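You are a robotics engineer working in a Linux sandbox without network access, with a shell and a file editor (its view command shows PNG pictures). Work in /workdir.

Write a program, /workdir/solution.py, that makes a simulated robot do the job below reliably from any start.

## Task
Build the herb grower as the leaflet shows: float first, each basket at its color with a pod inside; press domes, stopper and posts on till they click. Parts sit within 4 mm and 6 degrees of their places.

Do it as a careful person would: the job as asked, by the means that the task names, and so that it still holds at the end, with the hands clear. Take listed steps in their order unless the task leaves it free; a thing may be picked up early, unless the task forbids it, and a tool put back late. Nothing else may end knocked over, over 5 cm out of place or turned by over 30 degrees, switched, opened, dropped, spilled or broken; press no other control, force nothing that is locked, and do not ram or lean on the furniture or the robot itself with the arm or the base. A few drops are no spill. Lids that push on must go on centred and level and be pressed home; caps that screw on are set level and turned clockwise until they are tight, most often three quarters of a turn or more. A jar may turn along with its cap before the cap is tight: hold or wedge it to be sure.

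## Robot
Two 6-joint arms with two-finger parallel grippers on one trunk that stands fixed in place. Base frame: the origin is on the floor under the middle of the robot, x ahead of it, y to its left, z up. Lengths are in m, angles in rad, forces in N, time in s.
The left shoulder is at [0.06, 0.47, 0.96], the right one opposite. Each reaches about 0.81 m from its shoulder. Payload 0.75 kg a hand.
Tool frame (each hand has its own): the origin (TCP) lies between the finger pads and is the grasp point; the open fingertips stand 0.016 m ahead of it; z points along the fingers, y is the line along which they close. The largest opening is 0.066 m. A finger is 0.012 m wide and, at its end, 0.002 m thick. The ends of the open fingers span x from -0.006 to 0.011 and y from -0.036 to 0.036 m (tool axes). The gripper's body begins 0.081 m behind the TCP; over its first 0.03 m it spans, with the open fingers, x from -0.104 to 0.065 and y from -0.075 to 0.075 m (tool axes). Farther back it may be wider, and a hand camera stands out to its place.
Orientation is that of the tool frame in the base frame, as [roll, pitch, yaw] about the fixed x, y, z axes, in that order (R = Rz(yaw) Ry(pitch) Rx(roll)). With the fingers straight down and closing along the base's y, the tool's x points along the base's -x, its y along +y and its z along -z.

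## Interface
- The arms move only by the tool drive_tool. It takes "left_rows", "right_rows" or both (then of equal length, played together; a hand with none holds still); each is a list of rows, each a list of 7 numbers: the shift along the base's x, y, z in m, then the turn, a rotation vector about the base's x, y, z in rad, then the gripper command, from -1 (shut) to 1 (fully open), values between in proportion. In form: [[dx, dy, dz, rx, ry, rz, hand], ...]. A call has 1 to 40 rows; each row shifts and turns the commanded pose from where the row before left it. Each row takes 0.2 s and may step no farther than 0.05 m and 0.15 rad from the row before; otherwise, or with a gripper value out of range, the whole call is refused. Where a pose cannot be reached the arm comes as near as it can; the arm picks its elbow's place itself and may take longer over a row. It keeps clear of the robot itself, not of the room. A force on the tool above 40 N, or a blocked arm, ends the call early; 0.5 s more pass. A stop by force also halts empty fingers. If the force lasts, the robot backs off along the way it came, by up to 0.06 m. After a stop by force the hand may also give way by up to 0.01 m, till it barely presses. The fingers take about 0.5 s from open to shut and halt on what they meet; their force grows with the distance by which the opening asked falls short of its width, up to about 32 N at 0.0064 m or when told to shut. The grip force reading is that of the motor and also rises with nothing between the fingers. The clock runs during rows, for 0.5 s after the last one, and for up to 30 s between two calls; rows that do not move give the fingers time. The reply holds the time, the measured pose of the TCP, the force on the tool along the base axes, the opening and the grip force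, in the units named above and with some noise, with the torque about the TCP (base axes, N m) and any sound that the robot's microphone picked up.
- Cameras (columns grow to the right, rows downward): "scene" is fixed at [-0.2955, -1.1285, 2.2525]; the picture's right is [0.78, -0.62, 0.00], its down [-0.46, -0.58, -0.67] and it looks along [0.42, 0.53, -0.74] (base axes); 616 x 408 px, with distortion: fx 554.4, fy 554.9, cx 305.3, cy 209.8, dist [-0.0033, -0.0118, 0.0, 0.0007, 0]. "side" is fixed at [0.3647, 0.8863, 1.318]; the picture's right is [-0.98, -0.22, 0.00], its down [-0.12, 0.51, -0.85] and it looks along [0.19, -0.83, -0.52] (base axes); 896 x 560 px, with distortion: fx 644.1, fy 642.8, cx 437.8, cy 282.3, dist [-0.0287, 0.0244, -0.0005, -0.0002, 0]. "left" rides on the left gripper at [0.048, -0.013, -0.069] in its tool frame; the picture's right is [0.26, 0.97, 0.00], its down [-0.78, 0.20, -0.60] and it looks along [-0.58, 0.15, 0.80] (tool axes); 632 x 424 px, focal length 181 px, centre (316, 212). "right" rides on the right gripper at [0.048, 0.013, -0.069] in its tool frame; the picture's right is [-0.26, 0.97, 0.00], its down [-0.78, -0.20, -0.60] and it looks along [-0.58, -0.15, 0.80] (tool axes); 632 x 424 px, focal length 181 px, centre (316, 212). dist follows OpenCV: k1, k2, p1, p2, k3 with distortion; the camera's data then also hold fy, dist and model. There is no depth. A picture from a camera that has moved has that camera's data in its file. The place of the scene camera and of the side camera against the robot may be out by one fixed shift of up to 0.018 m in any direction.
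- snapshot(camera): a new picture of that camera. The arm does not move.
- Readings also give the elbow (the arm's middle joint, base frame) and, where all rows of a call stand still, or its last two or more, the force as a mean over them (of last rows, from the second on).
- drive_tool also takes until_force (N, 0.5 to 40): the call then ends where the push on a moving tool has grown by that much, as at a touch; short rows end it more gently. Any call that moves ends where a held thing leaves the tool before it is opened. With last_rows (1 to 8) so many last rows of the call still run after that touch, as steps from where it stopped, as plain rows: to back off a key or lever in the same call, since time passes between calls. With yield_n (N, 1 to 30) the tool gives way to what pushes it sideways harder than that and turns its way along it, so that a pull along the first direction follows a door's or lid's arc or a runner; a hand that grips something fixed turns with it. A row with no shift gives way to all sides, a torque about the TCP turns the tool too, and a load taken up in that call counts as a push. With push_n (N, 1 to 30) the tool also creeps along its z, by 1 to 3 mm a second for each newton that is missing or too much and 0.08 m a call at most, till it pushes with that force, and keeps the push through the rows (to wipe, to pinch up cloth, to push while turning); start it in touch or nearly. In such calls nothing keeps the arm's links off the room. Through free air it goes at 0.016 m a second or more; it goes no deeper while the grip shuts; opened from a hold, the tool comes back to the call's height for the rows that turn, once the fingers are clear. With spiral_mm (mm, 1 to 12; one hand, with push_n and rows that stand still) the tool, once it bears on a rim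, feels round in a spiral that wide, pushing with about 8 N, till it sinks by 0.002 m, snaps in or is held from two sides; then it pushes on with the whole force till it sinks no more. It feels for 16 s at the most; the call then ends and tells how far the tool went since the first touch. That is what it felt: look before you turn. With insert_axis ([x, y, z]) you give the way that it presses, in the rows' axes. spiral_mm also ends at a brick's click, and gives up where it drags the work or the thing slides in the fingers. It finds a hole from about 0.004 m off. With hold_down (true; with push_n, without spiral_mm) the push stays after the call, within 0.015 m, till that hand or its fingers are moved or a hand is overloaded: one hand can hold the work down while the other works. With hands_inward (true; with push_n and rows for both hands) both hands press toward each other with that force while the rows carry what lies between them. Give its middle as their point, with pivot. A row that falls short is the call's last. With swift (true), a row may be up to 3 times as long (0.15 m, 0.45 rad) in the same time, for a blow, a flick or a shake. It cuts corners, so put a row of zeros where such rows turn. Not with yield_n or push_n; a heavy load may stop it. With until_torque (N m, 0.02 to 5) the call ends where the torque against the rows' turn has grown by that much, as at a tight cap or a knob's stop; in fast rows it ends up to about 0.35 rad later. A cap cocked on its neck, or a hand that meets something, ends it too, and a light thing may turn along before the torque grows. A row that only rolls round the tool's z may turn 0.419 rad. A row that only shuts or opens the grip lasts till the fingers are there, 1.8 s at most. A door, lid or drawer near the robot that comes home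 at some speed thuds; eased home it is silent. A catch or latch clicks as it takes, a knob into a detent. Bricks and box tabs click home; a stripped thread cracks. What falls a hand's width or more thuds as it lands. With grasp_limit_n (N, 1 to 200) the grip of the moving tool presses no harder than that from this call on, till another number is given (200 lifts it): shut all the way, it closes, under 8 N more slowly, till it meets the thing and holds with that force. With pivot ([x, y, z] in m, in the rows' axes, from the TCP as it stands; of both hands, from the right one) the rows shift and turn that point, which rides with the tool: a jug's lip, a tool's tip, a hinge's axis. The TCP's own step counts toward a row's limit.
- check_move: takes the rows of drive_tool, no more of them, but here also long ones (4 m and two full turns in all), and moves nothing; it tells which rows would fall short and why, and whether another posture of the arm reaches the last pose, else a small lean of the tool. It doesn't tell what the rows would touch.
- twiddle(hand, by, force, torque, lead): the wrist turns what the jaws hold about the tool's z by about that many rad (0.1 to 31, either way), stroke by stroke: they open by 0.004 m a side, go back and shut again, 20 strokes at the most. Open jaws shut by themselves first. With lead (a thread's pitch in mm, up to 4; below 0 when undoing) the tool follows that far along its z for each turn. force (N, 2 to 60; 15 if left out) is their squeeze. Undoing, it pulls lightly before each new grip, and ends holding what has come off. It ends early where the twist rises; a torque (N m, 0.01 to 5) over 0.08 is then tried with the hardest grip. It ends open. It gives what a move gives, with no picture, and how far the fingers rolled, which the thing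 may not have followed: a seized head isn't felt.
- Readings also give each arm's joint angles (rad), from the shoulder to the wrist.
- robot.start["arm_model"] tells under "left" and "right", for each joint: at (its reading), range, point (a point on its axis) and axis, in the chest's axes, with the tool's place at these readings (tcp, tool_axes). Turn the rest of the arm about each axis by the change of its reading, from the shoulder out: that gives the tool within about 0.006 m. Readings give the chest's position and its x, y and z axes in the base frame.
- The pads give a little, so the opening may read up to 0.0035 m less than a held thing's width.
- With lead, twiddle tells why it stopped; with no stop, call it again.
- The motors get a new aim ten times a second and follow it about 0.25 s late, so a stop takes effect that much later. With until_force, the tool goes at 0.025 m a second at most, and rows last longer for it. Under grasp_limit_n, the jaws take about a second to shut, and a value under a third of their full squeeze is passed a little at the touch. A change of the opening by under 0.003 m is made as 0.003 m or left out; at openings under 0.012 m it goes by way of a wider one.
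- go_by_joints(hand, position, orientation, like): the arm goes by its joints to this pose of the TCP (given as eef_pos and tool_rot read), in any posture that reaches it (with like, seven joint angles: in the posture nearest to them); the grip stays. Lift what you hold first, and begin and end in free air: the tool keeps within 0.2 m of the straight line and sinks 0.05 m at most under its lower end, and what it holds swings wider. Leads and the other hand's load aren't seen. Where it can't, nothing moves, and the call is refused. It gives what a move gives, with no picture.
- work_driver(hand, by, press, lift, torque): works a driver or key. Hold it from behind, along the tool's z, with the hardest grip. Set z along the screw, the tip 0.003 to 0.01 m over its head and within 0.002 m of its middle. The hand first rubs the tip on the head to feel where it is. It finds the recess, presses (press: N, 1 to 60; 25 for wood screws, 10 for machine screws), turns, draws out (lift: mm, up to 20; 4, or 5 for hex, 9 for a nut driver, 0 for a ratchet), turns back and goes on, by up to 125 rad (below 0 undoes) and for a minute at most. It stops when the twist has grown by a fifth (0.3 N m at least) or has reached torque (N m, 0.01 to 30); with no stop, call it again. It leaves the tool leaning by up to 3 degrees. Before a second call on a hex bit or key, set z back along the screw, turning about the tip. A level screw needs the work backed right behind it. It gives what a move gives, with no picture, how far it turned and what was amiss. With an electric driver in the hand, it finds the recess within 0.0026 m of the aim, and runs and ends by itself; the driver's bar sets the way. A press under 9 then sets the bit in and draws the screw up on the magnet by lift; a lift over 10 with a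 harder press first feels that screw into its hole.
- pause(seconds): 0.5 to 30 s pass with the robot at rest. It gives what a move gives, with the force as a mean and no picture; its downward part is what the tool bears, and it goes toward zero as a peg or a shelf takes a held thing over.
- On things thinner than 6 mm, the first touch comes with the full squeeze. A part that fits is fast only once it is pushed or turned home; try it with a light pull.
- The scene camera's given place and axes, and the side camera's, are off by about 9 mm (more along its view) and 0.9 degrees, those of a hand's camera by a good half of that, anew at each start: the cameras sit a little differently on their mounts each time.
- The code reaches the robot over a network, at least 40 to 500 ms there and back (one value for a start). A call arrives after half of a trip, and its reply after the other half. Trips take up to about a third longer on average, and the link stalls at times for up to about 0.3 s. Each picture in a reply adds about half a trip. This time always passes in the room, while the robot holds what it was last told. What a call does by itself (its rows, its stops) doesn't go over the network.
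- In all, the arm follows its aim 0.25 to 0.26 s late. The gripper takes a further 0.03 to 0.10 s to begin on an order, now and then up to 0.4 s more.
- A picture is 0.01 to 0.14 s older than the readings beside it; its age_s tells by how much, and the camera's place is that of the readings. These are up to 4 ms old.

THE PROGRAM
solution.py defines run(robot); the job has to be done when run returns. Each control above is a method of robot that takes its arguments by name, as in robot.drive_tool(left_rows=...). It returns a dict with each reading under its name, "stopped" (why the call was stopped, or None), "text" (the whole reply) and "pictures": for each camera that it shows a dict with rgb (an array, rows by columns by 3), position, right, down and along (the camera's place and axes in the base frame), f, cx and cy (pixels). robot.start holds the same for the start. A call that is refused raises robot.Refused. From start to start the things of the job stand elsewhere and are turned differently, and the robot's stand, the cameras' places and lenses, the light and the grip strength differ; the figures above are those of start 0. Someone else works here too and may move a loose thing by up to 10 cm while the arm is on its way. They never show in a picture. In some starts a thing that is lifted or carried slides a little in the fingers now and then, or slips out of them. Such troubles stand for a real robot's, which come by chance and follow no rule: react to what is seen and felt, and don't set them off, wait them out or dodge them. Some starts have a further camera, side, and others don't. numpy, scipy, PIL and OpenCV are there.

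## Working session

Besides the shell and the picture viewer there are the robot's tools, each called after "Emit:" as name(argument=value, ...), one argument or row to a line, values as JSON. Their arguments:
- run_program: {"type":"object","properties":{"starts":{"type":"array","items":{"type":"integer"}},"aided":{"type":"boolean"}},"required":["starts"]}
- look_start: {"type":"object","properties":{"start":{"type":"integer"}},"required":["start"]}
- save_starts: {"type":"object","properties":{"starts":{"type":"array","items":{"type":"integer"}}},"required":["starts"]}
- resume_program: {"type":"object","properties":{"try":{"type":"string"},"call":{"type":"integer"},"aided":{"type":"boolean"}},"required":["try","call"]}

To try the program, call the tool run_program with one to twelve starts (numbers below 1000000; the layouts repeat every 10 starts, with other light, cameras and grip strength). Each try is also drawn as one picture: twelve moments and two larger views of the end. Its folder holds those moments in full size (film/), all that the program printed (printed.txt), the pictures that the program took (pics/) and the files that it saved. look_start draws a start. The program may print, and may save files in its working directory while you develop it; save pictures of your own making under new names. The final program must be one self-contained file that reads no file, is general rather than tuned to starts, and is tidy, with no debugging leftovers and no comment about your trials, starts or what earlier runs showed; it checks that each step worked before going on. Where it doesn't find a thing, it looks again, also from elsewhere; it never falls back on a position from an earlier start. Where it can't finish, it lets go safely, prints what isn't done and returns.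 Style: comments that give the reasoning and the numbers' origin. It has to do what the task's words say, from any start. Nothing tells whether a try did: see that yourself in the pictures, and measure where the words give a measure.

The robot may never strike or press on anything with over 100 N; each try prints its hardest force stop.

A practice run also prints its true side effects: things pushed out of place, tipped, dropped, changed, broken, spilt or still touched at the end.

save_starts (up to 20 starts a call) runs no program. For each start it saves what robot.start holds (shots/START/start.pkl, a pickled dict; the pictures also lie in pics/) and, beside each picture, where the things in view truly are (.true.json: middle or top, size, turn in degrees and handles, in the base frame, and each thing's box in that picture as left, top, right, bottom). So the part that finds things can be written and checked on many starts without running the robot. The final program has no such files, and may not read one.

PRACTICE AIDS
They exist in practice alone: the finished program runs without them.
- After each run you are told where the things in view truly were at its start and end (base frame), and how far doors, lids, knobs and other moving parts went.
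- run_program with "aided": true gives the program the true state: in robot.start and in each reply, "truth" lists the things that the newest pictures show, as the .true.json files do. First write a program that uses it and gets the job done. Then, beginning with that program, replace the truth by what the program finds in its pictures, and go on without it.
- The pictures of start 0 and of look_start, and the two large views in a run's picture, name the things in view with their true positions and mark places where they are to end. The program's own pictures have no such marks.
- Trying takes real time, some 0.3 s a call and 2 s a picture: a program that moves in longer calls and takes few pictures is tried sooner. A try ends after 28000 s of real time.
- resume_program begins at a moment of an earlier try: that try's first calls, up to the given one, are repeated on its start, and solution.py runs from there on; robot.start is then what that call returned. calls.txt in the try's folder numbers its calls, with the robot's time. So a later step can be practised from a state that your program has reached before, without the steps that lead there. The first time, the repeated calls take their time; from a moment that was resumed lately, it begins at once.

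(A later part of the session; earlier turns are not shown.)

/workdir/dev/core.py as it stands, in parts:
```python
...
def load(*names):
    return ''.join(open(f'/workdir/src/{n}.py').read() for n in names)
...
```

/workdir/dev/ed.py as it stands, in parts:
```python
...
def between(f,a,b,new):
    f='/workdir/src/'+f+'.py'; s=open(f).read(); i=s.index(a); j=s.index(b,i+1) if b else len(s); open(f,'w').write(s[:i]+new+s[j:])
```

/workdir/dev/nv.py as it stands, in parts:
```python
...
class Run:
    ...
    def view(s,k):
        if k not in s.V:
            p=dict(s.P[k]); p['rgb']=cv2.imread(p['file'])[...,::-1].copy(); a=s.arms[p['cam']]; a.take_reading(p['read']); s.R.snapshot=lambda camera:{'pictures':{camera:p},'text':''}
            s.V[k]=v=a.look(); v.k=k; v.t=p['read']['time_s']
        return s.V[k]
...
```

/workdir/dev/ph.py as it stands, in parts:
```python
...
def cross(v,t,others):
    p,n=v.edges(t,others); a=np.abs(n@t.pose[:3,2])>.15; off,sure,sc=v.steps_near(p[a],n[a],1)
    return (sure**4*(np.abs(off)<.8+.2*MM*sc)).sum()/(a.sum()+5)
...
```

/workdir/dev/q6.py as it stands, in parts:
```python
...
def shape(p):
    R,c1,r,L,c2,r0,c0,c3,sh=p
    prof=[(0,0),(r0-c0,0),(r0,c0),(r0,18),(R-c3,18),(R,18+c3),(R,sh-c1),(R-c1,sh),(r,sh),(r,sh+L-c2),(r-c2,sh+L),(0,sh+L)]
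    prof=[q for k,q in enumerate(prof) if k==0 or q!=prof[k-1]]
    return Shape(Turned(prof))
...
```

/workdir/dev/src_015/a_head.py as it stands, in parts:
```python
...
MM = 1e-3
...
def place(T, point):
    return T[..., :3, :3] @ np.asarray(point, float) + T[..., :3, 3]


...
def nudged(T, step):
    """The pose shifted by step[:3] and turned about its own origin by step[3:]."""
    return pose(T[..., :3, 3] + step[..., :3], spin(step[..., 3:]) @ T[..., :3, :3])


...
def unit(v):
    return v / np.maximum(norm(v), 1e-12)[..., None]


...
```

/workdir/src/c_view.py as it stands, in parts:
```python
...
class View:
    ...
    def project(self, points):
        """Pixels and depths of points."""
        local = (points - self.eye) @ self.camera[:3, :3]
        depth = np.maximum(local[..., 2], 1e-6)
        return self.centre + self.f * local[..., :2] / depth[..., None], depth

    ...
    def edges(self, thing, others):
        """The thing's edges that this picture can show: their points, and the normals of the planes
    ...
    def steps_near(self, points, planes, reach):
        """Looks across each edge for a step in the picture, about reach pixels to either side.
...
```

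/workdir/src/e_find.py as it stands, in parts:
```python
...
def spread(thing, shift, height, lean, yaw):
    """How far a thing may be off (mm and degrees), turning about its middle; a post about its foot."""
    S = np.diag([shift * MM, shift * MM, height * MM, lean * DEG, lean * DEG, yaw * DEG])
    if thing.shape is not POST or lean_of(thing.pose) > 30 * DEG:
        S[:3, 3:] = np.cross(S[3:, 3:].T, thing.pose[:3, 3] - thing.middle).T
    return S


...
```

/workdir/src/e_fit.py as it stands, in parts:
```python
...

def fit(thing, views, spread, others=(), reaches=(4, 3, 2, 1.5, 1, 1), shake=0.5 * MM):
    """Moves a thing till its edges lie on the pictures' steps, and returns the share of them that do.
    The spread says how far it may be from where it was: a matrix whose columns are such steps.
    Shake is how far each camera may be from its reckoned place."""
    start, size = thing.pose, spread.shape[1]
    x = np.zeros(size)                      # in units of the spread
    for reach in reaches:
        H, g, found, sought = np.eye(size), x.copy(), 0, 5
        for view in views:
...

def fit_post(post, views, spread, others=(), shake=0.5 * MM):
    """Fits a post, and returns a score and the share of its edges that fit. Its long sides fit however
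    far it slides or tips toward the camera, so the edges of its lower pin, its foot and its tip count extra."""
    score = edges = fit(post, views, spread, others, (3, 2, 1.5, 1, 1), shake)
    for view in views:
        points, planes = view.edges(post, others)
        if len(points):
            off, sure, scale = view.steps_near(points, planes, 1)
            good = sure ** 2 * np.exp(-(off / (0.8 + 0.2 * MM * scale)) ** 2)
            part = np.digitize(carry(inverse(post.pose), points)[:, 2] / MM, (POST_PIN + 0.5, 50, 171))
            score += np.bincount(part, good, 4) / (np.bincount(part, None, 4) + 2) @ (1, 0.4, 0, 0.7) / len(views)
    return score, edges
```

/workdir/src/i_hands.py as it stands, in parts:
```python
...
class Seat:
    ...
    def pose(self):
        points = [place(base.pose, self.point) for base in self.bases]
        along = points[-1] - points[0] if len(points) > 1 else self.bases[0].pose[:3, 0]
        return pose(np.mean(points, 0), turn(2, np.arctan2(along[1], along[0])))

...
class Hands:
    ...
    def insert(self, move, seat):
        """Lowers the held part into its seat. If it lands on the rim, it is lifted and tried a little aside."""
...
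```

```bash
cd /workdir && cat src/j_job.py src/dev_log.py
```

```text
# ---------------------------------------------------------------- the job

COLOURS = ("green", "purple", "yellow", "red")
REACH = 0.737               # from the shoulder to fingertips on the table, tilted by 45 degrees


class Job:
    def __init__(self, robot):
        self.arms = [Arm(robot, "left"), Arm(robot, "right")]
        self.room = Room()
        self.eyes, self.planner = Eyes(self.room, self.arms), Planner(self.room, self.arms)
        self.hands = Hands(self.room, self.eyes)
        self.trough, self.deck = Thing("trough", TROUGH, ["white"]), Thing("deck", DECK, ["bamboo"])
        self.lamp, self.float = Thing("lamp bar", LAMP, ["white"]), Thing("float", FLOAT, ["cork", "orange"])
        self.stopper = Thing("stopper", STOPPER, ["blue"])
        self.baskets = [Thing(f"{colour} basket", BASKET, [colour]) for colour in COLOURS]
        self.pods = [Thing("pod", POD, ["peat"]) for _ in COLOURS]
        self.domes = [Thing("dome", DOME, ["clear"]) for _ in COLOURS]
        self.posts = [Thing("post", POST) for _ in SOCKETS]
        self.trays = [Thing("small tray", SMALL_TRAY, ["grey", "clear"]), Thing("large tray", LARGE_TRAY, ["grey", "clear", "bamboo"])]
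        self.leaflet = Thing("leaflet", LEAFLET, ["white"])
        self.sockets = [Seat("socket", self.trays[1:], (*socket, PLATE), 17.5, 10) for socket in SOCKETS]
        self.ears = [Seat("post", [self.trough], (x, 0, EAR_TOP - POST_PIN), POST_PIN, 10, clicks=True) for x in (-EAR_X, EAR_X)]
        self.room.stands = self.sockets + self.ears
        self.left_to_do, self.drags = ["everything"], 0

    def take_stock(self):
        """Calibrates the arms and finds all things, the large and plain ones first."""
        eyes, room, views = self.eyes, self.room, []
        for arm in self.arms:
            self.hands.rise(arm, max(1.04 - arm.tcp[2], 0.005))
        kinds = [[thing] for thing in (self.leaflet, self.trough, self.deck, self.lamp, *self.baskets, self.float, self.stopper)]
        kinds += [self.pods, self.trays[:1], self.domes, self.trays[1:], self.posts]
        for _ in range(3):
            views += eyes.survey()
            calibrate(self.arms, views)
            for k, alike in enumerate(kinds):
                if k == 0 or alike and alike[0].shape is DOME:
                    for arm in self.arms:
                        arm.paints = paints_of([view for view in views if view.arm is arm], self.trays[0])
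                kinds[k] = alike and eyes.locate(alike, self.places_for(alike, views), views)
            if not any(kinds):
                break
        else:
            raise Trouble("these are nowhere to be seen: " + ", ".join(thing.name for alike in kinds for thing in alike))
        room.table, room.work = np.mean([tray.pose[2, 3] for tray in self.trays]), [self.trough]
        # The lamp bar looks the same either way round; it is taken to lie as the deck beside it does.
        if self.lamp.pose[:3, 0] @ self.deck.pose[:3, 0] < 0:
            self.lamp.pose = self.lamp.pose @ pose(R=turn(2, np.pi))
        order = eyes.label_colours(self.deck, views, COLOURS)
        self.baskets = [self.baskets[COLOURS.index(colour)] for colour in order]
        note('stock', views[-1], [], room)  #dev

    def places_for(self, alike, views):
        """The large tray is mostly covered and the posts have no colour, so what they are next to leads to them."""
        shape, tray = alike[0].shape, self.trays[1]
        if shape is LEAFLET:
            return leaflet_guesses(views, self.room.table)
        if shape is POST:
            return [] if tray.pose is None else [socket.pose for socket in self.sockets]
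        if shape is LARGE_TRAY:
            return [] if self.deck.pose is None else [self.deck.pose @ pose([0, -0.062, -0.020])]
        return self.eyes.candidates(alike[0], views, *WORK_PLACE, len(alike) + 2)

    def stages(self):
        """The leaflet's steps: for each seat the parts that fit it."""
        trough, deck = [self.trough], [self.deck]
        return [[(Seat("float", trough, (*STEM_HOLE, FLOOR), 34, 7), [self.float])],
                [(Seat("deck", trough, (0, 0, RIM), 28, 4), deck)],
                [(Seat(basket.name, deck, (*hole, PLATE - FLANGE), FLANGE, 6), [basket])
                 for basket, hole in zip(self.baskets, BASKET_HOLES)],
                [(Seat(f"pod in the {basket.name}", [basket], (0, 0, 3), 29, 7, slides=26), self.pods) for basket in self.baskets],
                [(Seat(f"dome on the {basket.name}", [basket], (0, 0, COLLAR), 12, 5, clicks=True), self.domes)
                 for basket in self.baskets],
                [(Seat("stopper", deck, (*FILL_HOLE, PLATE - PLUG), PLUG, 5.5, clicks=True), [self.stopper])],
                [(ear, self.posts) for ear in self.ears],
                [(Seat("lamp bar", self.posts, (0, 0, POST_SHOULDER), 16.5, 5.5), [self.lamp])]]

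    def nearest_arm(self, thing):
        return min(self.arms, key=lambda arm: norm(arm.shoulder - thing.middle) + 0.3 * norm(arm.tcp - thing.middle))

    def place_trough(self):
        """Drags the trough nearer if the deck, a post or the lamp bar would hardly reach it."""
        pin = EAR_TOP - POST_PIN
        loads = [(self.deck, (0, 0, RIM)), (self.lamp, (0, 0, pin + POST_SHOULDER))]
        loads += [(post, (x, 0, pin)) for post, x in zip(self.posts, (-EAR_X, EAR_X))]
        while not self.trough.views:
            self.eyes.inspect(self.trough, self.nearest_arm(self.trough))
            goal = self.planner.better_place(self.trough, [(thing, pose(np.array(point) * MM)) for thing, point in loads])
            if goal is not None and self.drags < 4:
                self.drags, self.trough.views = self.drags + 1, []
                self.hands.drag(self.trough, self.planner.wall_pinch(self.trough, goal), goal)

    def recover(self, thing):
        """After a mishap the part is looked at anew, and also for whether it has left the hand."""
        thing.views = []
        for arm in self.arms:
            if arm.held:
                arm.ease()
                if arm.opening < 2 * MM:
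                    arm.held, thing.askew, thing.rested = None, False, False
                    thing.pose = thing.shape.resting(thing.middle * [1, 1, 0] + self.room.table * UP)
                    self.hands.rise(arm, 0.03)

    def fetch(self, basket):
        """Rolls a basket nearer that lies too far off to be gripped. The float, held by its stem, serves
        as a longer finger."""
        arm = min(self.arms, key=lambda arm: norm(arm.shoulder - basket.middle))
        for _ in range(16):
            holder = next((arm for arm in self.arms if arm.held), None)
            doubt = 0 if basket.views else 0.015
            if norm((basket.middle - arm.shoulder)[:2]) + doubt < REACH or abs(basket.pose[2, 2]) > 0.5:
                return
            try:
                if not holder:
                    self.place_trough()
                if not basket.views:
                    self.eyes.inspect(basket, holder or arm)
                elif not holder and not self.float.views:
                    self.eyes.inspect(self.float, self.nearest_arm(self.float))
                else:
                    rolled, way = self.planner.rolling(basket, arm)
                    move = self.planner.next_move(self.float, way[0])
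                    say('fetch', move.arm.name, bool(holder), move.last, move.cost)  #dev
                    if not holder:
                        self.hands.pick(self.float, move)
                    elif move.last:
                        self.hands.roll(basket, move, rolled, way)
                    else:
                        self.hands.set_down(holder, move.tool, holder.hold)
            except Trouble as trouble:
                say('TROUBLE', trouble)  #dev
                self.recover(self.float)

    def advance(self, thing, seat):
        """One step of the part's way to its seat."""
        holder = next((arm for arm in self.arms if arm.held is thing), None)
        anchor = self.eyes.anchor
        if holder and not anchor.views and not thing.shape.round:
            self.hands.put_back(holder)         # a long part hides too much to search with it in hand
        elif not anchor.views and anchor is self.trough and not holder:
            self.place_trough()
        elif not anchor.views:
            self.eyes.inspect(anchor, holder or self.nearest_arm(anchor))
        elif holder:
            try:
                move = self.planner.next_move(thing, seat.release)
            except Trouble:
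                self.hands.put_back(holder)
                raise
            say('place', thing.name, move.arm.name, move.last, move.cost)  #dev
            self.hands.insert(move, seat) if move.last else self.hands.set_down(holder, move.tool, holder.hold)
        elif not thing.views:
            self.eyes.inspect(thing, self.nearest_arm(thing))
        elif seat.holds(thing):
            self.room.work.append(thing)
        else:
            move = self.planner.pick(thing, seat.release)
            say('pick', thing.name, move.arm.name, move.cost)  #dev
            # A long part will hide its seat, so that is measured first.
            unseen = [base for base in seat.bases if move.last and not thing.shape.round and not base.seen_by(move.arm)]
            if unseen:
                (self.eyes.inspect if unseen[0] is anchor else self.eyes.measure)(unseen[0], move.arm)
            elif not thing.seen_by(move.arm):
                self.eyes.inspect(thing, move.arm)
            else:
                self.hands.pick(thing, move)

    def secure(self, thing, seat):
        """Presses on a part till it clicks. One that sits well and has stood three hard presses is in."""
        if not self.eyes.anchor.views:
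            self.eyes.inspect(self.eyes.anchor, self.nearest_arm(thing))
        move, clicks = self.planner.pushing(thing), [arm.clicks for arm in self.arms]
        if thing.shape is POST:
            self.eyes.measure(thing, move.arm)
            pressed = bool(thing.views) and seat.holds(thing) and self.hands.drive_in(thing, seat, self.planner.pushing(thing))
        else:
            pressed = self.hands.poke(thing, seat, move)
        thing.clicked, thing.presses = clicks != [arm.clicks for arm in self.arms], thing.presses + pressed
        if thing.clicked:
            thing.askew = False
        elif pressed and thing.presses >= 3 and not thing.askew:
            print(f"The {seat.name} sits in its place, but no click was heard.")
        else:
            self.room.work.remove(thing)
            raise Trouble(f"the {thing.name} does not click")

    def mount(self, thing, seat):
        steps = iter(range(80))
        for patience in reversed(range(10)):
            try:
                while thing not in self.room.work:
                    if next(steps, None) is None:
                        raise Trouble(f"the {thing.name} does not get to its place")
                    self.advance(thing, seat)
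                if seat.clicks and not thing.clicked:
                    self.secure(thing, seat)
                return
            except Trouble as trouble:
                say('TROUBLE', trouble)  #dev
                self.recover(thing)
                if not patience:
                    raise

    def build(self):
        self.take_stock()
        stages = self.stages()
        stages = [stages[k] for k in globals().get('ONLY', range(8))]  #dev
        self.left_to_do = [seat.name for stage in stages for seat, _ in stage]
        for basket in self.baskets:
            self.fetch(basket)
        for stage in stages:
            while stage:
                # Standing parts go first and near ones before far ones: that makes room round the others.
                seat, thing = min(((seat, thing) for seat, parts in stage for thing in parts if thing not in self.room.work),
                                  key=lambda pair: (lean_of(pair[1].pose) > 0.5) + norm(self.nearest_arm(pair[1]).shoulder - pair[1].middle))
                say('=====', seat.name)  #dev
                if thing.shape is LAMP and (self.posts[1].middle - self.posts[0].middle) @ self.trough.pose[:3, 0] < 0:
                    self.posts.reverse()
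                self.mount(thing, seat)
                stage[:] = [entry for entry in stage if entry[0] is not seat]
                self.left_to_do.remove(seat.name)

    def clear_away(self):
        for arm in sorted(self.arms, key=lambda arm: not arm.held):
            try:
                if arm.held:
                    self.hands.put_away(arm)
                self.eyes.park(arm)
            except Trouble as trouble:
                print(f"The {arm.name} hand stays where it is: {trouble}.")


def run(robot):
    robot = Log(robot)  #dev
    job = Job(robot)
    try:
        job.build()
    except Trouble as trouble:
        print(f"Stopped because {trouble}. Not done: {', '.join(job.left_to_do)}.")
    job.clear_away()


import pickle as _pickle, time as _time
np.set_printoptions(precision=1,suppress=True,linewidth=220)
_D={}
def say(*a):
    if 'out' not in _D: _D['out']=open('out.txt','w')
    print(f"{_D.get('t',0):.0f}",*[round(float(x),2) if isinstance(x,(float,np.floating)) else x for x in a],file=_D['out'],flush=True)
def note(tag,view,things,room):
    if 'notes' not in _D: _D['notes']=open('notes.pkl','wb')
    say(f'  [{_D["pics"]}]',tag)
    _pickle.dump(dict(tag=tag,pic=_D['pics'],t=_D['t'],errors=view.arm.errors,paints=view.arm.paints,read=view.read,things=[(t.name,t.pose) for t in things],room=[(t.name,t.pose) for t in room.things],table=room.table),_D['notes']); _D['notes'].flush()
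class Log:
    def __init__(s,robot):
        s.r=robot; s.start=robot.start; s.Refused=robot.Refused; s.f=open('log.pkl','wb'); s.n=0; s.put('start',{},robot.start); _D['pics']=-1
    def put(s,name,kw,r):
        r=dict(r); r['pictures']={c:{k:v for k,v in p.items() if k!='rgb'} for c,p in r.get('pictures',{}).items()}; r['wall']=_time.time(); r['cpu']=_time.process_time()
        _pickle.dump((name,kw,r),s.f); s.f.flush(); _D['t']=r.get('time_s',_D.get('t',0))
        if name=='snapshot': _D['pics']+=1
        extra=[l for l in r.get('text','').split('\n') if name not in('start','snapshot') and l and not l.startswith(('time_s','left_','right_','chest','left joints allow','right joints allow','stops so far'))]
        if extra: say('   !',s.n,' | '.join(extra)[:300])
    def __getattr__(s,name):
        def f(**kw):
            r=getattr(s.r,name)(**kw); s.n+=1; s.put(name,kw,r); return r
        return f
```

```bash
cd /workdir && head -60 runs/016_start207/out.txt | cut -c1-220; cat dev/nv.py; cat dev/v4.py dev/v5.py
```

```text
97 calibrated [[ -0.3  -2.9   6.9  -5.    0.8  31.6   8.5  -7.5  -7.4   3.   -1.6  -2.3   0.2  -0.2   0.4]
 [ 25.7   1.6  -0.7 -57.7 -24.9  95.2   0.2  -1.4   3.3  -4.9  -0.1   5.5  -0.2   0.2  -0.4]] 0.14 outline 0.24 [689 449]
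97 locate leaflet 0.8 0.34 lean 59.81 [833.9 302.1 874.5] 
97 locate trough 0.72 0.63 lean 1.3 [501.2 203.  774.6] 
97 locate deck 0.85 0.58 lean 0.25 [519.4 587.9 765.4] 
97 locate lamp bar 0.79 0.53 lean 3.31 [521.6 481.5 767.3] 
97 locate green basket 0.81 0.74 lean 0.67 [ 562.6 -200.1  779.3] 
97 locate purple basket 0.66 0.62 lean 0.28 [ 409.1 -201.3  778.1] 
97 locate yellow basket 0.81 0.78 lean 73.31 [ 728.7 -259.7  759.7] 
97 locate red basket 0.84 0.77 lean 0.74 [ 486.3 -200.4  779.8] 
97 locate float 0.74 0.51 lean 90.35 [563.4  68.6 752.8] 
97 locate stopper 0.88 0.83 lean 0.63 [473.2  -6.7 758.9] 
97 locate pod 0.93 0.57 lean 0.77 [ 513.2 -124.   771.5] 
97 locate pod 0.84 0.64 lean 0.4 [ 670.  -138.8  771.9] 
97 locate pod 0.89 0.5 lean 0.42 [ 459.5 -120.9  771.4] 
97 locate pod 0.88 0.5 lean 0.12 [411.3 -56.  771.5] 
97 locate small tray 0.89 0.88 lean 0.16 [ 524.4 -108.7  766.3] 
97 locate dome 0.58 0.88 lean 9.81 [563.2 -63.5 763. ] 
97 locate dome 0.57 0.85 lean 5.53 [486.7 -63.1 764.4] 
97 locate dome 0.57 0.8 lean 2.04 [661.8 -32.7 765.5] 
97 locate dome 0.62 0.49 lean 4.65 [351.6 -73.1 763.2] 
97 locate large tray 0.75 0.71 lean 0.2 [520.9 526.4 753.2] 
97 locate post 0.83 0.3 lean 0.05 [474.2 420.7 835.4] 
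97 locate post 0.79 0.3 lean 0.14 [573.2 423.3 835.6] 
97 labels {'green': array([78.,  0.,  0.,  0.]), 'purple': array([ 0., 85.,  0.,  0.]), 'yellow': array([ 0.,  0., 90.,  0.]), 'red': array([ 0.,  0.,  0., 76.])}
97   [19] stock
97 ===== deck
143 locate trough 0.72 0.63 lean 0.71 [497.7 201.1 773.2] [-3.5 -1.9  0.4]
143   [21] inspect
143   [21] inspect
143 pull? worst 2.02 1.07 [-20.  20.   0.   0.   0.   0.]
157 locate deck 0.63 0.51 lean 0.82 [519.8 588.3 767.9] [0.4 0.4 2.6]
157   [23] inspect
157   [23] inspect
157 pick deck left 1.06
165 confirm deck 0.51 1 [-0.3  0.2 -0.1] [ 0.   0.  -0.3]
165   [24] hover
165 TROUBLE the deck is not where it was
175 locate deck 0.74 0.62 lean 0.39 [519.6 589.4 767.9] [0.1 0.9 0. ]
175   [26] inspect
175   [26] inspect
175 pick deck left 1.06
183 confirm deck 0.45 1 [ 0.  -0.2 -0. ] [0.  0.  0.1]
183   [27] hover
183 TROUBLE the deck is not where it was
192 locate deck 0.74 0.62 lean 0.66 [519.9 589.8 768.1] [0.3 0.4 0.2]
192   [29] inspect
192   [29] inspect
192 pick deck left 1.06
200 confirm deck 0.41 1 [-0.3 -0.1  0. ] [0. 0. 0.]
200   [30] hover
200 TROUBLE the deck is not where it was
210 locate deck 0.75 0.67 lean 0.6 [520.  590.2 767.9] [ 0.1  0.4 -0.2]
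210   [32] inspect
210   [32] inspect
210 pick deck left 1.06
218 confirm deck 0.46 1 [-0.3 -0.3  0.1] [ 0.  0. -0.]
218   [33] hover
218 TROUBLE the deck is not where it was
227 locate deck 0.74 0.63 lean 0.49 [519.8 590.3 768. ] [-0.2  0.   0.1]
# note viewer / replay: N=Run('008_start39'); N.view(k) = View of picture k; N.show([note numbers])
import sys,os,pickle,time
sys.path.insert(0,'/workdir/dev'); sys.path.insert(0,'/workdir')
import util; from util import sheet
from core import load,FakeRobot
exec(load('a_head','b_arm','c_shape','c_parts','c_view','d_calib','e_fit','e_find','f_room','g_plan','h_eyes','i_hands'))
np.set_printoptions(precision=1,suppress=True,linewidth=200)
def say(*a): print(*[round(float(x),2) if isinstance(x,(float,np.floating)) else x for x in a])
def note(*a): pass
SHP={'trough':TROUGH,'deck':DECK,'lamp bar':LAMP,'float':FLOAT,'stopper':STOPPER,'pod':POD,'dome':DOME,'post':POST,'small tray':SMALL_TRAY,'large tray':LARGE_TRAY,'leaflet':LEAFLET}
PT={'trough':['white'],'deck':['bamboo'],'lamp bar':['white'],'float':['cork','orange'],'stopper':['blue'],'pod':['peat'],'dome':['clear'],'post':[],'small tray':['grey','clear'],'large tray':['grey','clear','bamboo'],'leaflet':['white']}
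TN={'stoneware trough':'trough','level float':'float','planting deck':'deck','peat pod':'pod','humidity dome':'dome'}
def mk(n,T): return Thing(n,SHP.get(n,BASKET),PT.get(n,[n.split()[0]]),T)
def draw(v,things,others=(),k=3,box=None):
    im=cv2.resize(v.rgb,None,fx=k,fy=k,interpolation=cv2.INTER_CUBIC); im=(255*(im/255.)**.8).astype(np.uint8)
    cs,_=cv2.findContours(cv2.resize(v.clear,None,fx=k,fy=k,interpolation=0),cv2.RETR_LIST,1); cv2.drawContours(im,cs,-1,(255,0,255),1)
    for t in things:
        p,n=v.edges(t,[*things,*others])
        if len(p)==0: continue
        uv=v.project(p)[0]; off,sure,sc=v.steps_near(p,n,1)
        for a,o,s in zip(uv,off,sure): cv2.circle(im,tuple(np.int32((a+.5)*k*8-4)),10,(0,255,0) if abs(o)<1 and s>.5 else (255,255,0) if s>.5 else (0,200,255),-1,cv2.LINE_AA,3)
    if box is not None:
        t=things[0] if box is True or isinstance(box,(int,float)) else box; m=8 if box is True or not isinstance(box,(int,float)) else box
        uv=v.project(carry(t.pose,t.shape.skin))[0]; lo=np.clip(uv.min(0)-m,0,[600,400]).astype(int)*k; hi=np.clip(uv.max(0)+m,20,[632,424]).astype(int)*k; im=im[lo[1]:hi[1],lo[0]:hi[0]]
    return im
def tiles(ims,n,size=320,labels=None,name='/workdir/v/a.png'):
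    sheet([cv2.resize(i,None,fx=size/max(i.shape[:2]),fy=size/max(i.shape[:2]),interpolation=cv2.INTER_AREA) if i.size else np.zeros((9,9,3),np.uint8) for i in ims],n,labels=labels,name=name)
class Run:
    def __init__(s,d):
        s.d=d if '/' in d else '/workdir/runs/'+d; s.L=util.calls(s.d); s.P=util.pics(s.d,load=False); s.R=FakeRobot(s.L[0][2]); s.arms={h:Arm(s.R,h) for h in('left','right')}; s.N=[]; s.V={}
        if os.path.exists(s.d+'/notes.pkl'):
            f=open(s.d+'/notes.pkl','rb')
            while True:
                try: s.N.append(pickle.load(f))
                except Exception: break
        for h,a in s.arms.items(): a.camera_shifts=[]
        for n in s.N:
            c=[k for k in range(max(0,n['pic']-25),min(n['pic']+1,len(s.P)))]
            n['k']=min(c,key=lambda k:np.abs(np.delete(s.P[k]['read'][s.P[k]['cam']+'_joint angles'],2)-n['read']).max()-1e-4*k); a=s.arms[s.P[n['k']]['cam']]; a.errors=n['errors']; a.paints=n['paints'] if 'paints' in n else np.float32(np.array(list(PAINTS.values()))+np.r_[n['white'],0,0,0])
    def view(s,k):
        if k not in s.V:
            p=dict(s.P[k]); p['rgb']=cv2.imread(p['file'])[...,::-1].copy(); a=s.arms[p['cam']]; a.take_reading(p['read']); s.R.snapshot=lambda camera:{'pictures':{camera:p},'text':''}
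            s.V[k]=v=a.look(); v.k=k; v.t=p['read']['time_s']
        return s.V[k]
    def find(s,tag='',name='',t0=0,t1=1e9): return [n for n in s.N if tag in n['tag'] and t0<=n['t']<=t1 and (not name or any(name in x for x,_ in n['things'][:1]))]
    def scene(s,n):
        v=s.view(n['k']); T=[mk(*x) for x in n['things']]; O=[mk(*x) for x in n['room'] if not any(x[0]==y[0] and norm(x[1][:3,3]-y[1][:3,3])<.004 for y in n['things'])]; return v,T,O
    def pic(s,n,box=None):
        v,T,O=s.scene(n); return draw(v,T,O,box=box)
    def truth(s,k,name):
        return [t for t in s.P[k]['truth'] or [] if name.split()[0] in t['name']]
def show(items,n=4,size=380,box=None):
    tiles([r.pic(x,box) for r,x in items],n,size,[f"{r.d[-2:]} t{x['t']:.0f} k{x['k']} {x['tag']}" for r,x in items])
def tname(n): return {'trough':'stoneware trough','float':'level float','deck':'planting deck','pod':'peat pod','dome':'humidity dome'}.get(n,n.replace(' basket',' seed basket'))
def nearest_truth(L,t):
    c=[x for x in L or [] if x['name']==tname(t.name)]
    return min(c,key=lambda x:norm(t.middle-x['centre'])) if c else None
def tcentre(t): return t.middle-(.003+.001)*t.pose[:3,2]*(t.shape is DECK)-.001*t.pose[:3,2]*(t.shape in(TROUGH,LAMP))*0
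def gauge(r,arm):
    """rigid map from my frame to the true one, from all close looks of this arm"""
    A=[];B=[]
    for n in r.N:
        if n['tag'] in('inspect','hover','set down','stock') and (r.P[n['k']]['cam']==arm or n['tag']=='stock'):
            for x in (n['things'] if n['tag']!='stock' else n['room']):
                t=mk(*x); tr=nearest_truth(r.P[n['k']]['truth'] if n['tag']!='stock' else r.L[0][2]['truth'],t)
                if tr and tr['tilt']<3 and norm(t.middle-tr['centre'])<.02 and (n['tag']!='stock' or (t.middle[1]>-.05)==(arm=='left')): A.append(tcentre(t)); B.append(tr['centre'])
    A,B=np.array(A),np.array(B); m=A.mean(0); J=np.concatenate([np.tile(np.eye(3),(len(A),1,1)),np.cross(np.eye(3)[None],(A-m)[:,None]).transpose(0,2,1)],2).reshape(-1,6)
    x=np.linalg.solve(J.T@J+np.diag([0,0,0,.05,.05,.003]),J.T@(B-A).ravel()); return nudged(pose(m),x)@pose(-m),np.std((B-A).ravel()-J@x)
def recal(r):
    import pickle; E=pickle.load(open('/workdir/dev/cal.pkl','rb'))[r.d.split('/')[-1]]
    for a,e in zip(r.arms.values(),E): a.errors=e
    r.V={}
from nv import *
r=Run(sys.argv[1]); N=r.find('','deck',float(sys.argv[2]),float(sys.argv[3])); 
st=[T for n,T in r.find('stock')[0]['room'] if n=='deck'][0]
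tr=[x for x in r.L[0][2]['truth'] if 'deck' in x['name']][0]; print(tr['centre'],tr.get('tilt'),st[:3,3]*1000)
for n in N:
    v,T,O=r.scene(n); t=T[0].at(st); e0=fit(t.at(st),[v],spread(t,.01,.01,.01,.01),O)
    best=None
    for dz in(-4,0,4):
        t=T[0].at(shifted(st,dz*MM*UP)); e=fit(t,[v],spread(t,5,4,2,2),O,(5,4,3,2,1.5,1,1))
        if best is None or e>best[0]: best=(e,t)
    e,t=best; print(n['tag'],n['k'],round(e0,2),round(e,2),(t.middle-place(st,DECK.middle))*1000,gap(st,t.pose)[3:]/DEG,'q',v.read/DEG)
print('survey')
for k in range(10):
    v=r.view(k); t=mk('deck',st); O=[mk(*x) for x in r.find('stock')[0]['room'] if x[0]!='deck']
    if showing(t,[v]):
        e=fit(t,[v],spread(t,5,4,2,2),O,(5,4,3,2,1.5,1,1)); print(k,round(e,2),(t.middle-place(st,DECK.middle))*1000,gap(st,t.pose)[3:]/DEG,'q',v.read/DEG)
# free fits of the deck in single left views before it is picked: camera poses relative to the deck
from nv import *
import glob
out={}
for d in sorted(glob.glob('/workdir/runs/01[1256]_start*'))[int(sys.argv[1])::2]:
    try: r=Run(d); S=r.find('stock')[0]
    except Exception as e: continue
    st=[T for n,T in S['room'] if n=='deck'][0]; O=[mk(*x) for x in S['room'] if x[0]!='deck']
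    held=r.find('held','deck'); t1=held[0]['t'] if held else 1e9
    ks=list(range(10))+[n['k'] for n in r.find('','deck',0,t1) if n['tag'] in('inspect','hover')][:6]; rows=[]
    for k in ks:
        v=r.view(k); t=mk('deck',st)
        if v.arm.name!='left' or not showing(t,[v]): continue
        e=fit(t,[v],spread(t,5,4,2,2),O,(5,4,3,2,1.5,1,1),shake=1e-5)
        if e>.85 and len(v.edges(t,O)[0])>200: rows.append(dict(k=k,read=v.read,cam=inverse(t.pose)@v.camera,off=t.middle-place(st,DECK.middle),rot=gap(st,t.pose)[3:]))
    a=r.arms['left']; out[d[-11:]]=dict(rows=rows,errors=a.errors,st=st)
    o=np.array([x['off'] for x in rows])*1000
    if len(o)>2: print(d[-11:],len(o),o.std(0),np.ptp(o,axis=0),flush=True)
pickle.dump(out,open(f'/tmp/dk{sys.argv[1]}.pkl','wb'))
```

```bash
cd /workdir && grep -H -A1 calibrated runs/01[56]_start*/out.txt | cut -c6-260 | grep -v '^$'
```

```text
015_start114/out.txt:97 calibrated [[  7.2  -4.5  -2.   -8.8 -47.7  33.3  -3.1  -1.7   0.4   2.4   0.1  -1.6  -0.2   0.2   0. ]
015_start114/out.txt- [-22.5  -4.2  -1.1  49.9  -6.8 -26.4  -3.9  -2.3  -0.   -1.7   4.1  -3.8   0.2  -0.2  -0. ]] 0.15 outline 0.24 [971 543]
015_start124/out.txt:104 calibrated [[  5.5  -1.8  -2.6  -9.6 -49.5  35.6   4.1  -6.1  -8.9   0.2  -1.6  -2.9  -0.2   0.1  -0.1]
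015_start124/out.txt- [-21.3  -1.6  -4.6  47.6  -3.8 -19.   -4.2   0.8  -0.8   7.9   2.7   5.3   0.2  -0.1   0.1]] 0.15 outline 0.23 [567 365]
015_start134/out.txt:111 calibrated [[  6.8  -2.4  -4.   -9.6 -46.2  33.3  -4.1   3.7   1.8   4.3  -7.    2.4  -0.2   0.2  -0.1]
015_start134/out.txt- [-20.2  -3.4  -1.4  49.3  -7.2 -22.9  -2.4  -6.5   1.1  -2.8   2.9  -1.4   0.2  -0.2   0.1]] 0.14 outline 0.24 [471 561]
015_start86/out.txt:94 calibrated [[ -0.    1.7   6.3 -13.6  39.3  52.2  -5.6  -2.1   5.3  -4.5  -7.2   3.4   0.   -0.    0.1]
015_start86/out.txt- [  2.7   1.2  -1.6   8.3  38.1  32.5   4.5  -0.3  -3.8 -12.   -0.1   5.5  -0.    0.   -0.1]] 0.13 outline 0.22 [613 322]
015_start87/out.txt:99 calibrated [[ -2.4  -1.1   1.5  -5.3   3.4  27.5  -2.5   3.5   1.1  -7.8  -5.3  -5.7   0.2  -0.2   0.2]
015_start87/out.txt- [ 24.2   1.1   1.3 -59.7 -20.6  95.8  -3.8   2.1  -1.7  -2.8   2.7   1.9  -0.2   0.2  -0.2]] 0.14 outline 0.21 [832 219]
015_start88/out.txt:110 calibrated [[  3.7   1.1   0.  -11.8  -4.3 -14.6  -2.2  -2.9   3.3   4.1   2.7  -5.3   0.1  -0.1  -0.2]
015_start88/out.txt- [ 11.1  -0.4  -0.5 -26.7 -11.5 -29.3   0.9  -2.2  -2.4  -2.5  -3.9  -1.9  -0.1   0.1   0.2]] 0.15 outline 0.26 [500 487]
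015_start89/out.txt:108 calibrated [[ 33.4   3.3  -2.9 -98.4 -36.6  15.6  -4.    2.7  13.6   1.2  -0.6   0.2  -0.2  -0.2   0.1]
015_start89/out.txt- [  1.7   2.4  -0.1 -24.   -3.4  14.7  -0.3  -1.1  -2.3  -8.7  -2.4   3.5   0.2   0.2  -0.1]] 0.16 outline 0.22 [918 242]
015_start90/out.txt:91 calibrated [[ -7.4  -3.1   2.9  12.7 -16.6  69.5  -1.8   2.9  -2.5  10.3   0.2   2.5   0.1  -0.    0.2]
015_start90/out.txt- [  2.    0.3  -2.2   3.8 -23.3  -8.7   1.5  -2.7   2.6   5.5  -1.   -1.2  -0.1   0.   -0.2]] 0.14 outline 0.23 [1001  291]
015_start91/out.txt:104 calibrated [[-11.6  -7.1  -0.5  22.4   3.9  30.    1.7  -6.5   0.5  -2.2  -1.1  -1.2   0.1  -0.    0.4]
015_start91/out.txt- [  4.5  -3.9  -1.8  -8.3  -7.8 -26.9  -3.7   1.   -3.9  -4.8   6.5  -2.7  -0.1   0.   -0.4]] 0.14 outline 0.22 [1110  536]
015_start92/out.txt:106 calibrated [[ 16.3   2.4  -0.4 -58.6 -19.7  48.2   3.5   0.1  -1.8   2.    2.7  -1.5  -0.2  -0.1  -0.6]
015_start92/out.txt- [-10.4  -1.5  -3.9  41.1  -7.7   5.9   2.5   1.1  -2.9  -5.8  12.5 -11.3   0.2   0.1   0.6]] 0.15 outline 0.22 [717 755]
015_start93/out.txt:97 calibrated [[ -2.6   2.8   6.5  13.3 -28.1  40.   -4.5   0.7   5.3  -1.4  -2.7  -2.3  -0.1   0.1  -0.1]
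015_start93/out.txt- [-11.7   1.1   3.3  25.9   9.   31.9   5.4   6.7  -4.6  -8.9   2.3   4.7   0.1  -0.1   0.1]] 0.14 outline 0.2 [618 557]
015_start95/out.txt:94 calibrated [[ 14.9   0.8   3.3 -35.6 -22.3  62.   -3.8   0.7   2.9  -5.   -0.3   1.5  -0.1  -0.1   0. ]
015_start95/out.txt- [ -0.4   2.1  -1.8 -10.3   6.6  44.4  -4.2  -2.2   5.8   2.9   0.   -0.3   0.1   0.1  -0. ]] 0.15 outline 0.23 [735 557]
016_start200/out.txt:97 calibrated [[ -6.6  -2.6   0.4  13.1 -14.7  67.2   1.1  -2.9  -1.1   3.4   2.8   4.6   0.1  -0.1  -0. ]
016_start200/out.txt- [  1.1  -0.4  -0.7   1.3 -21.5  -7.8  -3.9  -3.7   1.2  -1.4   3.2   2.3  -0.1   0.1   0. ]] 0.15 outline 0.2 [486 220]
016_start201/out.txt:94 calibrated [[-10.9  -6.5  -0.8  22.2   3.3  28.4  -1.7  -1.3  -0.3  -2.3  -1.2   0.6   0.1   0.    0.1]
016_start201/out.txt- [  5.1  -1.9  -3.3  -7.7  -8.  -28.1  -1.3   4.3   3.4  -6.8  -5.6  -0.5  -0.1  -0.   -0.1]] 0.15 outline 0.2 [858 396]
016_start202/out.txt:93 calibrated [[ 14.9   1.    0.6 -58.5 -19.7  51.5  -2.2  -5.7  -1.7   0.8   1.6   8.5  -0.2   0.   -0.5]
016_start202/out.txt- [ -8.3  -1.9  -6.   41.2  -5.8  12.1   6.3   1.1  -3.9   1.4   0.6   2.9   0.2  -0.    0.5]] 0.13 outline 0.21 [513 622]
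016_start203/out.txt:99 calibrated [[ -0.7  -0.6   3.3  14.5 -22.3  37.2  -0.8   2.6  -1.1  -3.8  -7.9  -3.9  -0.1   0.1  -0. ]
016_start203/out.txt- [-14.8  -0.8   1.5  26.2  12.5  26.7  -1.7  -2.3   7.6  -4.9   1.1  -1.1   0.1  -0.1   0. ]] 0.16 outline 0.22 [555 708]
016_start204/out.txt:94 calibrated [[  7.   -1.2  -4.1  -9.9 -47.3  31.4   3.5  -1.3   3.3   7.3   0.5   0.8  -0.2   0.1  -0.1]
016_start204/out.txt- [-23.3  -2.9  -2.1  49.8  -6.7 -21.3   7.9  -1.4  -1.2  -1.1   2.9   6.    0.2  -0.1   0.1]] 0.16 outline 0.18 [782 368]
016_start205/out.txt:90 calibrated [[ 10.3  -0.4   1.6 -36.1 -14.6  64.    3.5  -0.8  -8.2  -0.   -2.4  -8.1  -0.   -0.1   0.1]
016_start205/out.txt- [  3.6   1.7  -0.7  -9.4   4.7  42.   -3.5  -2.6  12.9  -7.2  -4.3  -0.7   0.    0.1  -0.1]] 0.12 outline 0.18 [330 371]
016_start206/out.txt:105 calibrated [[ -0.4   1.7   5.4 -14.2  38.5  54.    4.7  -3.2   0.9   3.9  -7.4  -5.8   0.    0.   -0.1]
016_start206/out.txt- [  2.2   1.6   1.   11.1  33.6  25.1  -2.9   0.7   2.3  -1.4  -4.6 -10.3  -0.   -0.    0.1]] 0.15 outline 0.23 [672 389]
016_start207/out.txt:97 calibrated [[ -0.3  -2.9   6.9  -5.    0.8  31.6   8.5  -7.5  -7.4   3.   -1.6  -2.3   0.2  -0.2   0.4]
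016_start207/out.txt- [ 25.7   1.6  -0.7 -57.7 -24.9  95.2   0.2  -1.4   3.3  -4.9  -0.1   5.5  -0.2   0.2  -0.4]] 0.14 outline 0.24 [689 449]
016_start208/out.txt:94 calibrated [[  4.1   2.   -3.1 -10.6   0.5 -19.   -6.3   1.1   3.7  -8.8  -7.3   3.8   0.   -0.1   0. ]
016_start208/out.txt- [ 10.5  -0.7   0.5 -28.7 -10.  -25.1   2.7   4.7   4.8  -0.1   2.2   1.8  -0.    0.1  -0. ]] 0.15 outline 0.27 [373 528]
016_start209/out.txt:93 calibrated [[ 35.1   3.2  -2.7 -98.8 -35.6  19.3  -0.2  -2.6   1.1 -10.3   9.5  -5.   -0.2  -0.4   0.1]
016_start209/out.txt- [  3.2   1.5  -0.4 -24.8  -0.   18.6   5.   -1.2  -3.7   2.3   3.2   2.6   0.2   0.4  -0.1]] 0.15 outline 0.24 [911 350]
016_start210/out.txt:92 calibrated [[ -7.8  -5.6   3.7  12.9 -17.4  69.1  -5.5  -3.7   5.1   7.3  14.1   7.7   0.1  -0.    0.3]
016_start210/out.txt- [  1.   -2.5  -3.9   5.2 -21.2  -5.1   1.6   0.6  -1.8   3.6   1.9  10.4  -0.1   0.   -0.3]] 0.15 outline 0.28 [850 626]
016_start212/out.txt:97 calibrated [[ 15.3   2.4  -3.  -57.5 -17.5  47.1   4.9  -0.4  -2.9  -1.4   0.6   2.4  -0.2   0.1  -0.3]
016_start212/out.txt- [ -8.9  -1.9  -3.4  40.5  -7.6  10.8   6.5  -7.3  -3.6  -1.3   4.5   4.6   0.2  -0.1   0.3]] 0.14 outline 0.22 [720 695]
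```

```bash
cd /workdir/dev && python v4.py 016_start207 140 230 2>&1 | cut -c1-200; python v4.py 016_start208 100 230 2>&1 | cut -c1-200; python - <<'E'
import json,glob
for s in (207,208,209,200):
    f=sorted(glob.glob(f'/workdir/runs/016_start{s}/pics/*left.json'))[0]
    print(json.load(open(f)))
E
```

```text
[0.522, 0.588, 0.761] 0 [519.4 587.9 760.4]
inspect 22 0.72 0.96 [ 1.4  0.7 -0.3] [-0.5  0.   0.1] q [ -20.6   34.7   63.5   12.3   90.5 -128.5]
inspect 23 0.47 0.84 [ 1.1  3.8 -1.1] [0.5 0.2 0.2] q [  2.4  10.1 108.7 -34.5  51.5  80.5]
hover 24 0.8 0.86 [0.5 0.9 0.1] [-0.5 -0.   0. ] q [ -15.7   30.7   92.     0.5   57.  -106.2]
inspect 25 0.78 0.96 [ 1.2  0.4 -0. ] [-0.6 -0.1  0.2] q [ -21.8   31.8   68.    14.4   85.7 -115.3]
inspect 26 0.41 0.97 [1.1 4.1 0.5] [-0.2  0.1 -0.1] q [  8.6   2.4 131.3 -68.8  37.7 106.1]
hover 27 0.69 0.82 [0.6 1.1 0.1] [-0.5 -0.1  0.1] q [ -16.    30.7   92.     0.4   57.  -106.4]
inspect 28 0.84 0.96 [ 1.  -0.3 -0.5] [-0.5 -0.1  0.2] q [ -21.8   31.7   67.8   14.3   85.9 -115.6]
inspect 29 0.38 0.97 [1.2 4.2 0.4] [-0.2  0.1 -0.1] q [  8.4   2.1 131.5 -68.9  37.4 106. ]
hover 30 0.64 0.79 [0.  1.7 1.3] [-0.4 -0.1  0. ] q [ -16.    30.7   91.9    0.4   57.2 -106.6]
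inspect 31 0.76 0.92 [1.2 0.3 0.1] [-0.5 -0.1  0.2] q [ -22.1   32.2   67.6   14.3   86.  -115.7]
inspect 32 0.4 0.97 [1.  4.4 0.4] [-0.2  0.1 -0.1] q [  8.4   2.2 131.4 -68.9  37.3 106.4]
hover 33 0.69 0.82 [0.5 1.1 0.1] [-0.5 -0.1  0. ] q [ -15.9   30.6   91.9    0.4   57.1 -106.5]
inspect 34 0.79 0.95 [ 1.2 -0.2 -1. ] [-0.5  0.   0.1] q [ -22.2   32.    67.7   14.4   85.8 -115.9]
inspect 35 0.41 0.98 [1.1 4.4 0.2] [-0.2  0.1 -0.1] q [  8.1   2.3 131.3 -68.9  37.2 106.1]
survey
0 0.95 [ 1.8  3.1 -0.4] [ 0.3 -0.2 -0. ] q [ 2.5 10.4 89.3 -0.6 70.7  2.7]
1 0.96 [ 1.6  1.1 -0.6] [0.  0.2 0.1] q [ -2.2  20.9  72.9   4.8  83.5 -62.2]
2 0.92 [ 0.3 -0.4  0.2] [-0.  -0.2  0.1] q [  -6.3   37.9   45.6   13.9  102.8 -114.2]
3 0.93 [-0.4  0.3 -0.5] [-0.4 -0.2 -0.1] q [  17.6    6.8   94.5   -9.9   67.5 -139.2]
4 0.88 [0.9 2.6 1.7] [ 0.1 -0.1 -0.1] q [ 16.7  29.7  59.9 -15.   88.4  81.9]
5 0.94 [2.3 1.5 0.1] [-0.   0.3  0.2] q [  5.5   2.4 104.1  10.3  44.7 -19.9]
8 0.73 [-0.5 -0.  -0.5] [-0.  -1.2  0.9] q [ 45.5  29.8  59.2 -10.2  89.1  80.7]
[0.521, 0.587, 0.761] 0 [521.7 588.5 758. ]
inspect 22 0.41 0.98 [-0.4 -3.2  4. ] [-0.3  0.1 -0. ] q [ -7.2  19.6  88.8 -14.5  66.6  74.6]
inspect 23 0.61 0.96 [0.1 1.1 4.3] [-0.4 -0.1 -0.1] q [ -28.2   54.4   32.8   23.7  112.4 -126.5]
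hover 24 0.52 0.97 [-0.  -1.1  2.1] [-0.2  0.2 -0. ] q [ -14.2   39.5   76.8    0.6   63.9 -103.2]
held 25 0.27 0.33 [ 1.7  3.3 13.2] [ 1.4 -0.6  0.5] q [ -13.9   39.5   76.2    0.4   65.  -102.1]
held 26 0.18 0.31 [-7.4 -3.7 -1.3] [ 4.1 -0.7 -0.6] q [ 22.2  34.5  76.    5.8  68.1 117. ]
line up 26 0.18 0.31 [-7.4 -3.7 -1.3] [ 4.1 -0.7 -0.6] q [ 22.2  34.5  76.    5.8  68.1 117. ]
held 27 0.29 0.42 [ 2.5 -0.3 -2.6] [ 0.7 -0.1 -0. ] q [ 32.2  46.8  63.9  -3.1  70.1 130.4]
measure 28 0.19 0.22 [3.1 0.8 4.8] [3.3 1.8 2.4] q [16.1 38.4 51.2 15.2 89.8 92.2]
measure 29 0.28 0.4 [-5.  -0.7 -6.2] [ 5.   0.5 -0.2] q [ 54.2  41.4  59.6 -43.6  88.9 105.3]
survey
0 0.95 [-1.  -1.4  1.6] [-0.1  0.5  0.1] q [ 2.9 10.2 89.8 -0.8 70.4  3.1]
1 0.96 [ 0.1  0.1 -0.2] [ 0.4  0.3 -0. ] q [ -1.9  20.8  72.7   4.8  84.  -62.1]
2 0.84 [-0.9 -0.3  0.2] [-0.5  0.1 -0.1] q [  -6.4   38.8   44.2   14.   103.7 -113.9]
3 0.96 [ 0.3  2.6 -2. ] [0.5 0.5 0.4] q [  17.5    7.    93.6   -9.6   67.8 -139.8]
4 0.94 [-0.9 -1.8  0.7] [-0.3  0.2 -0.1] q [ 17.   29.9  59.5 -15.1  88.5  82. ]
5 0.95 [0.1 0.1 1.1] [-0.1  0.5 -0. ] q [  5.9   1.7 104.7  10.1  44.5 -19.6]
8 0.68 [ 0.6 -2.5 -2.4] [ 0.7 -0.9  1. ] q [ 45.9  30.6  57.7 -10.2  90.   80.7]
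{'position': [0.3521, 0.2672, 1.1313], 'right': [-0.2542, 0.9671, 0.0086], 'down': [0.7824, 0.2005, 0.5896], 'along': [0.5685, 0.1566, -0.8077], 'f': 180.6, 'cx': 316.0, 'cy': 212.0, 'age_s': 0.05}
{'position': [0.3171, 0.1901, 1.1143], 'right': [-0.2541, 0.9671, 0.0141], 'down': [0.7825, 0.1969, 0.5907], 'along': [0.5685, 0.1612, -0.8068], 'f': 180.6, 'cx': 316.0, 'cy': 212.0, 'age_s': 0.046}
{'position': [0.3461, 0.1265, 1.0396], 'right': [-0.2523, 0.9675, 0.0144], 'down': [0.7847, 0.1959, 0.5882], 'along': [0.5663, 0.1598, -0.8086], 'f': 180.6, 'cx': 316.0, 'cy': 212.0, 'age_s': 0.105}
{'position': [0.287, 0.0996, 1.0837], 'right': [-0.2526, 0.9674, 0.0177], 'down': [0.782, 0.1933, 0.5926], 'along': [0.5699, 0.1636, -0.8053], 'f': 180.6, 'cx': 316.0, 'cy': 212.0, 'age_s': 0.048}
```

```bash
cd /workdir && cat dev/core.py dev/ed.py; sed -n 1,60p dev/util.py; python - <<'E'
import sys; sys.path.insert(0,'dev')
from ed import *
between('e_fit','def fit(thing','def fit_post', '''def pull(view, thing, others, reach, shake):
    """How one picture's steps pull on a thing: the least-squares equations (6 x 7) for a step of its
    pose, then how many of its edges lie on a step, and how many should. Shake is how far the camera
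    may be from its reckoned place."""
    points, planes = view.edges(thing, others)
    if len(points) < 5:
        return np.zeros((6, 7)), 0, 0
    # A step of reach beyond the first is a pixel, or 1.5 mm where that is more.
    wide = 1 + (reach - 1) * np.clip(1.5 * MM * view.f / np.median(view.project(points)[1]), 1, 4)
    off, sure, scale = view.steps_near(points, planes, wide)
    # Edge points less than 4 pixels apart share their errors and count as one.
    crowd = np.minimum(1, scale * 2.5 * MM / 4)
    weight = crowd * sure / (1 + (off / (0.6 * wide)) ** 2) / (0.5 ** 2 + (0.3 * MM * scale) ** 2)
    # Blur and round corners make a thing look up to a pixel larger or smaller all round, just as
    # if it were nearer or farther. That and the shake are each picture's own unknowns.
    swell = planes @ unit(points.mean(0) - view.eye)
    swell *= (0.7 + 0.2 * MM * scale) / max(swell.std(), 1e-3)
    J = np.c_[scale[:, None] * np.c_[planes, np.cross(points - thing.pose[:3, 3], planes)], off]
    own = np.c_[scale[:, None] * planes * shake, swell]
    mixed = own.T @ (weight[:, None] * J)
    A = J.T @ (weight[:, None] * J) - mixed.T @ np.linalg.solve(own.T @ (weight[:, None] * own) + np.eye(4), mixed)
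    return A[:6], (crowd * sure * (np.abs(off) < 0.8 + 0.4 * MM * scale)).sum(), crowd.sum()


def fit(thing, views, spread, others=(), reaches=(4, 3, 2, 1.5, 1, 1), shake=0.5 * MM):
    """Moves a thing till its edges lie on the pictures' steps, and returns the share of them that do.
    The spread says how far it may be from where it was: a matrix whose columns are such steps."""
    start, x = thing.pose, np.zeros(spread.shape[1])            # in units of the spread
    for reach in reaches:
        A, found, sought = map(sum, zip((np.zeros((6, 7)), 0, 5), *(pull(view, thing, others, reach, shake) for view in views)))
        x -= np.linalg.solve(spread.T @ A[:, :6] @ spread + np.eye(len(x)), x - spread.T @ A[:, 6])
        thing.pose = nudged(start, spread @ x)
    return found / sought


''')
E
sed -n 28,45p src/e_fit.py | cut -c1-150
```

```text
import sys,glob,pickle,os,time
sys.path.insert(0,'/workdir')
def load(*names):
    return ''.join(open(f'/workdir/src/{n}.py').read() for n in names)
class FakeRobot:
    def __init__(s,start): s.start=start
def rd(d):
    return d if '/' in d else '/workdir/runs/'+d
def replay(G,d,upto=10**9):
    """arms and all hand views of a logged run; G = globals with the program loaded"""
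    import util
    d=rd(d); L=util.calls(d); R=FakeRobot(L[0][2]); arms={h:G['Arm'](R,h) for h in('left','right')}; V=[]
    for p in util.pics(d,upto=upto):
        if p['cam'] not in arms: continue
        a=arms[p['cam']]; a.take_reading(p['read']); R.snapshot=lambda camera,p=p:{'pictures':{camera:p},'text':''}
        v=a.look(); v.call=p['call']; v.truth=p['truth']; V.append(v)
    return list(arms.values()),V,L
def calibrated(G,d,name='cal.pkl',upto=10**9):
    d=rd(d)
    arms,V,L=replay(G,d,upto); C=pickle.load(open(d+'/'+name,'rb'))
    for a in arms:
        if a.name in C: a.errors,a.doubt=C[a.name]
    for v in V: v.update()
    for a in arms:
        if 'white_of' in G and any(v.arm is a for v in V): a.white=G['white_of']([v for v in V[:20] if v.arm is a])
    T={}
    for t in L[0][2].get('truth',[]): T.setdefault(t['name'],[]).append(t)
    G['CLOUD']=C.get('cloud')
    return arms,V,T
def sub(f,a,b,n=1):
    f='/workdir/src/'+f+'.py'; s=open(f).read(); assert a in s,(f,a); open(f,'w').write(s.replace(a,b,n))
def between(f,a,b,new):
    f='/workdir/src/'+f+'.py'; s=open(f).read(); i=s.index(a); j=s.index(b,i+1) if b else len(s); open(f,'w').write(s[:i]+new+s[j:])

def fit(thing, views, spread, others=(), reaches=(4, 3, 2, 1.5, 1, 1), shake=0.5 * MM):
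    """Moves a thing till its edges lie on the pictures' steps, and returns the share of them that do.
    The spread says how far it may be from where it was: a matrix whose columns are such steps."""
    start, x = thing.pose, np.zeros(spread.shape[1])            # in units of the spread
    for reach in reaches:
        A, found, sought = map(sum, zip((np.zeros((6, 7)), 0, 5), *(pull(view, thing, others, reach, shake) for view in views)))
        x -= np.linalg.solve(spread.T @ A[:, :6] @ spread + np.eye(len(x)), x - spread.T @ A[:, 6])
        thing.pose = nudged(start, spread @ x)
    return found / sought


def fit_post(post, views, spread, others=(), shake=0.5 * MM):
    """Fits a post, and returns a score and the share of its edges that fit. Its long sides fit however
    far it slides or tips toward the camera, so the edges of its lower pin, its foot and its tip count extra."""
    score = edges = fit(post, views, spread, others, (3, 2, 1.5, 1, 1), shake)
    for view in views:
        points, planes = view.edges(post, others)sed: can't read dev/util.py: No such file or directory
```

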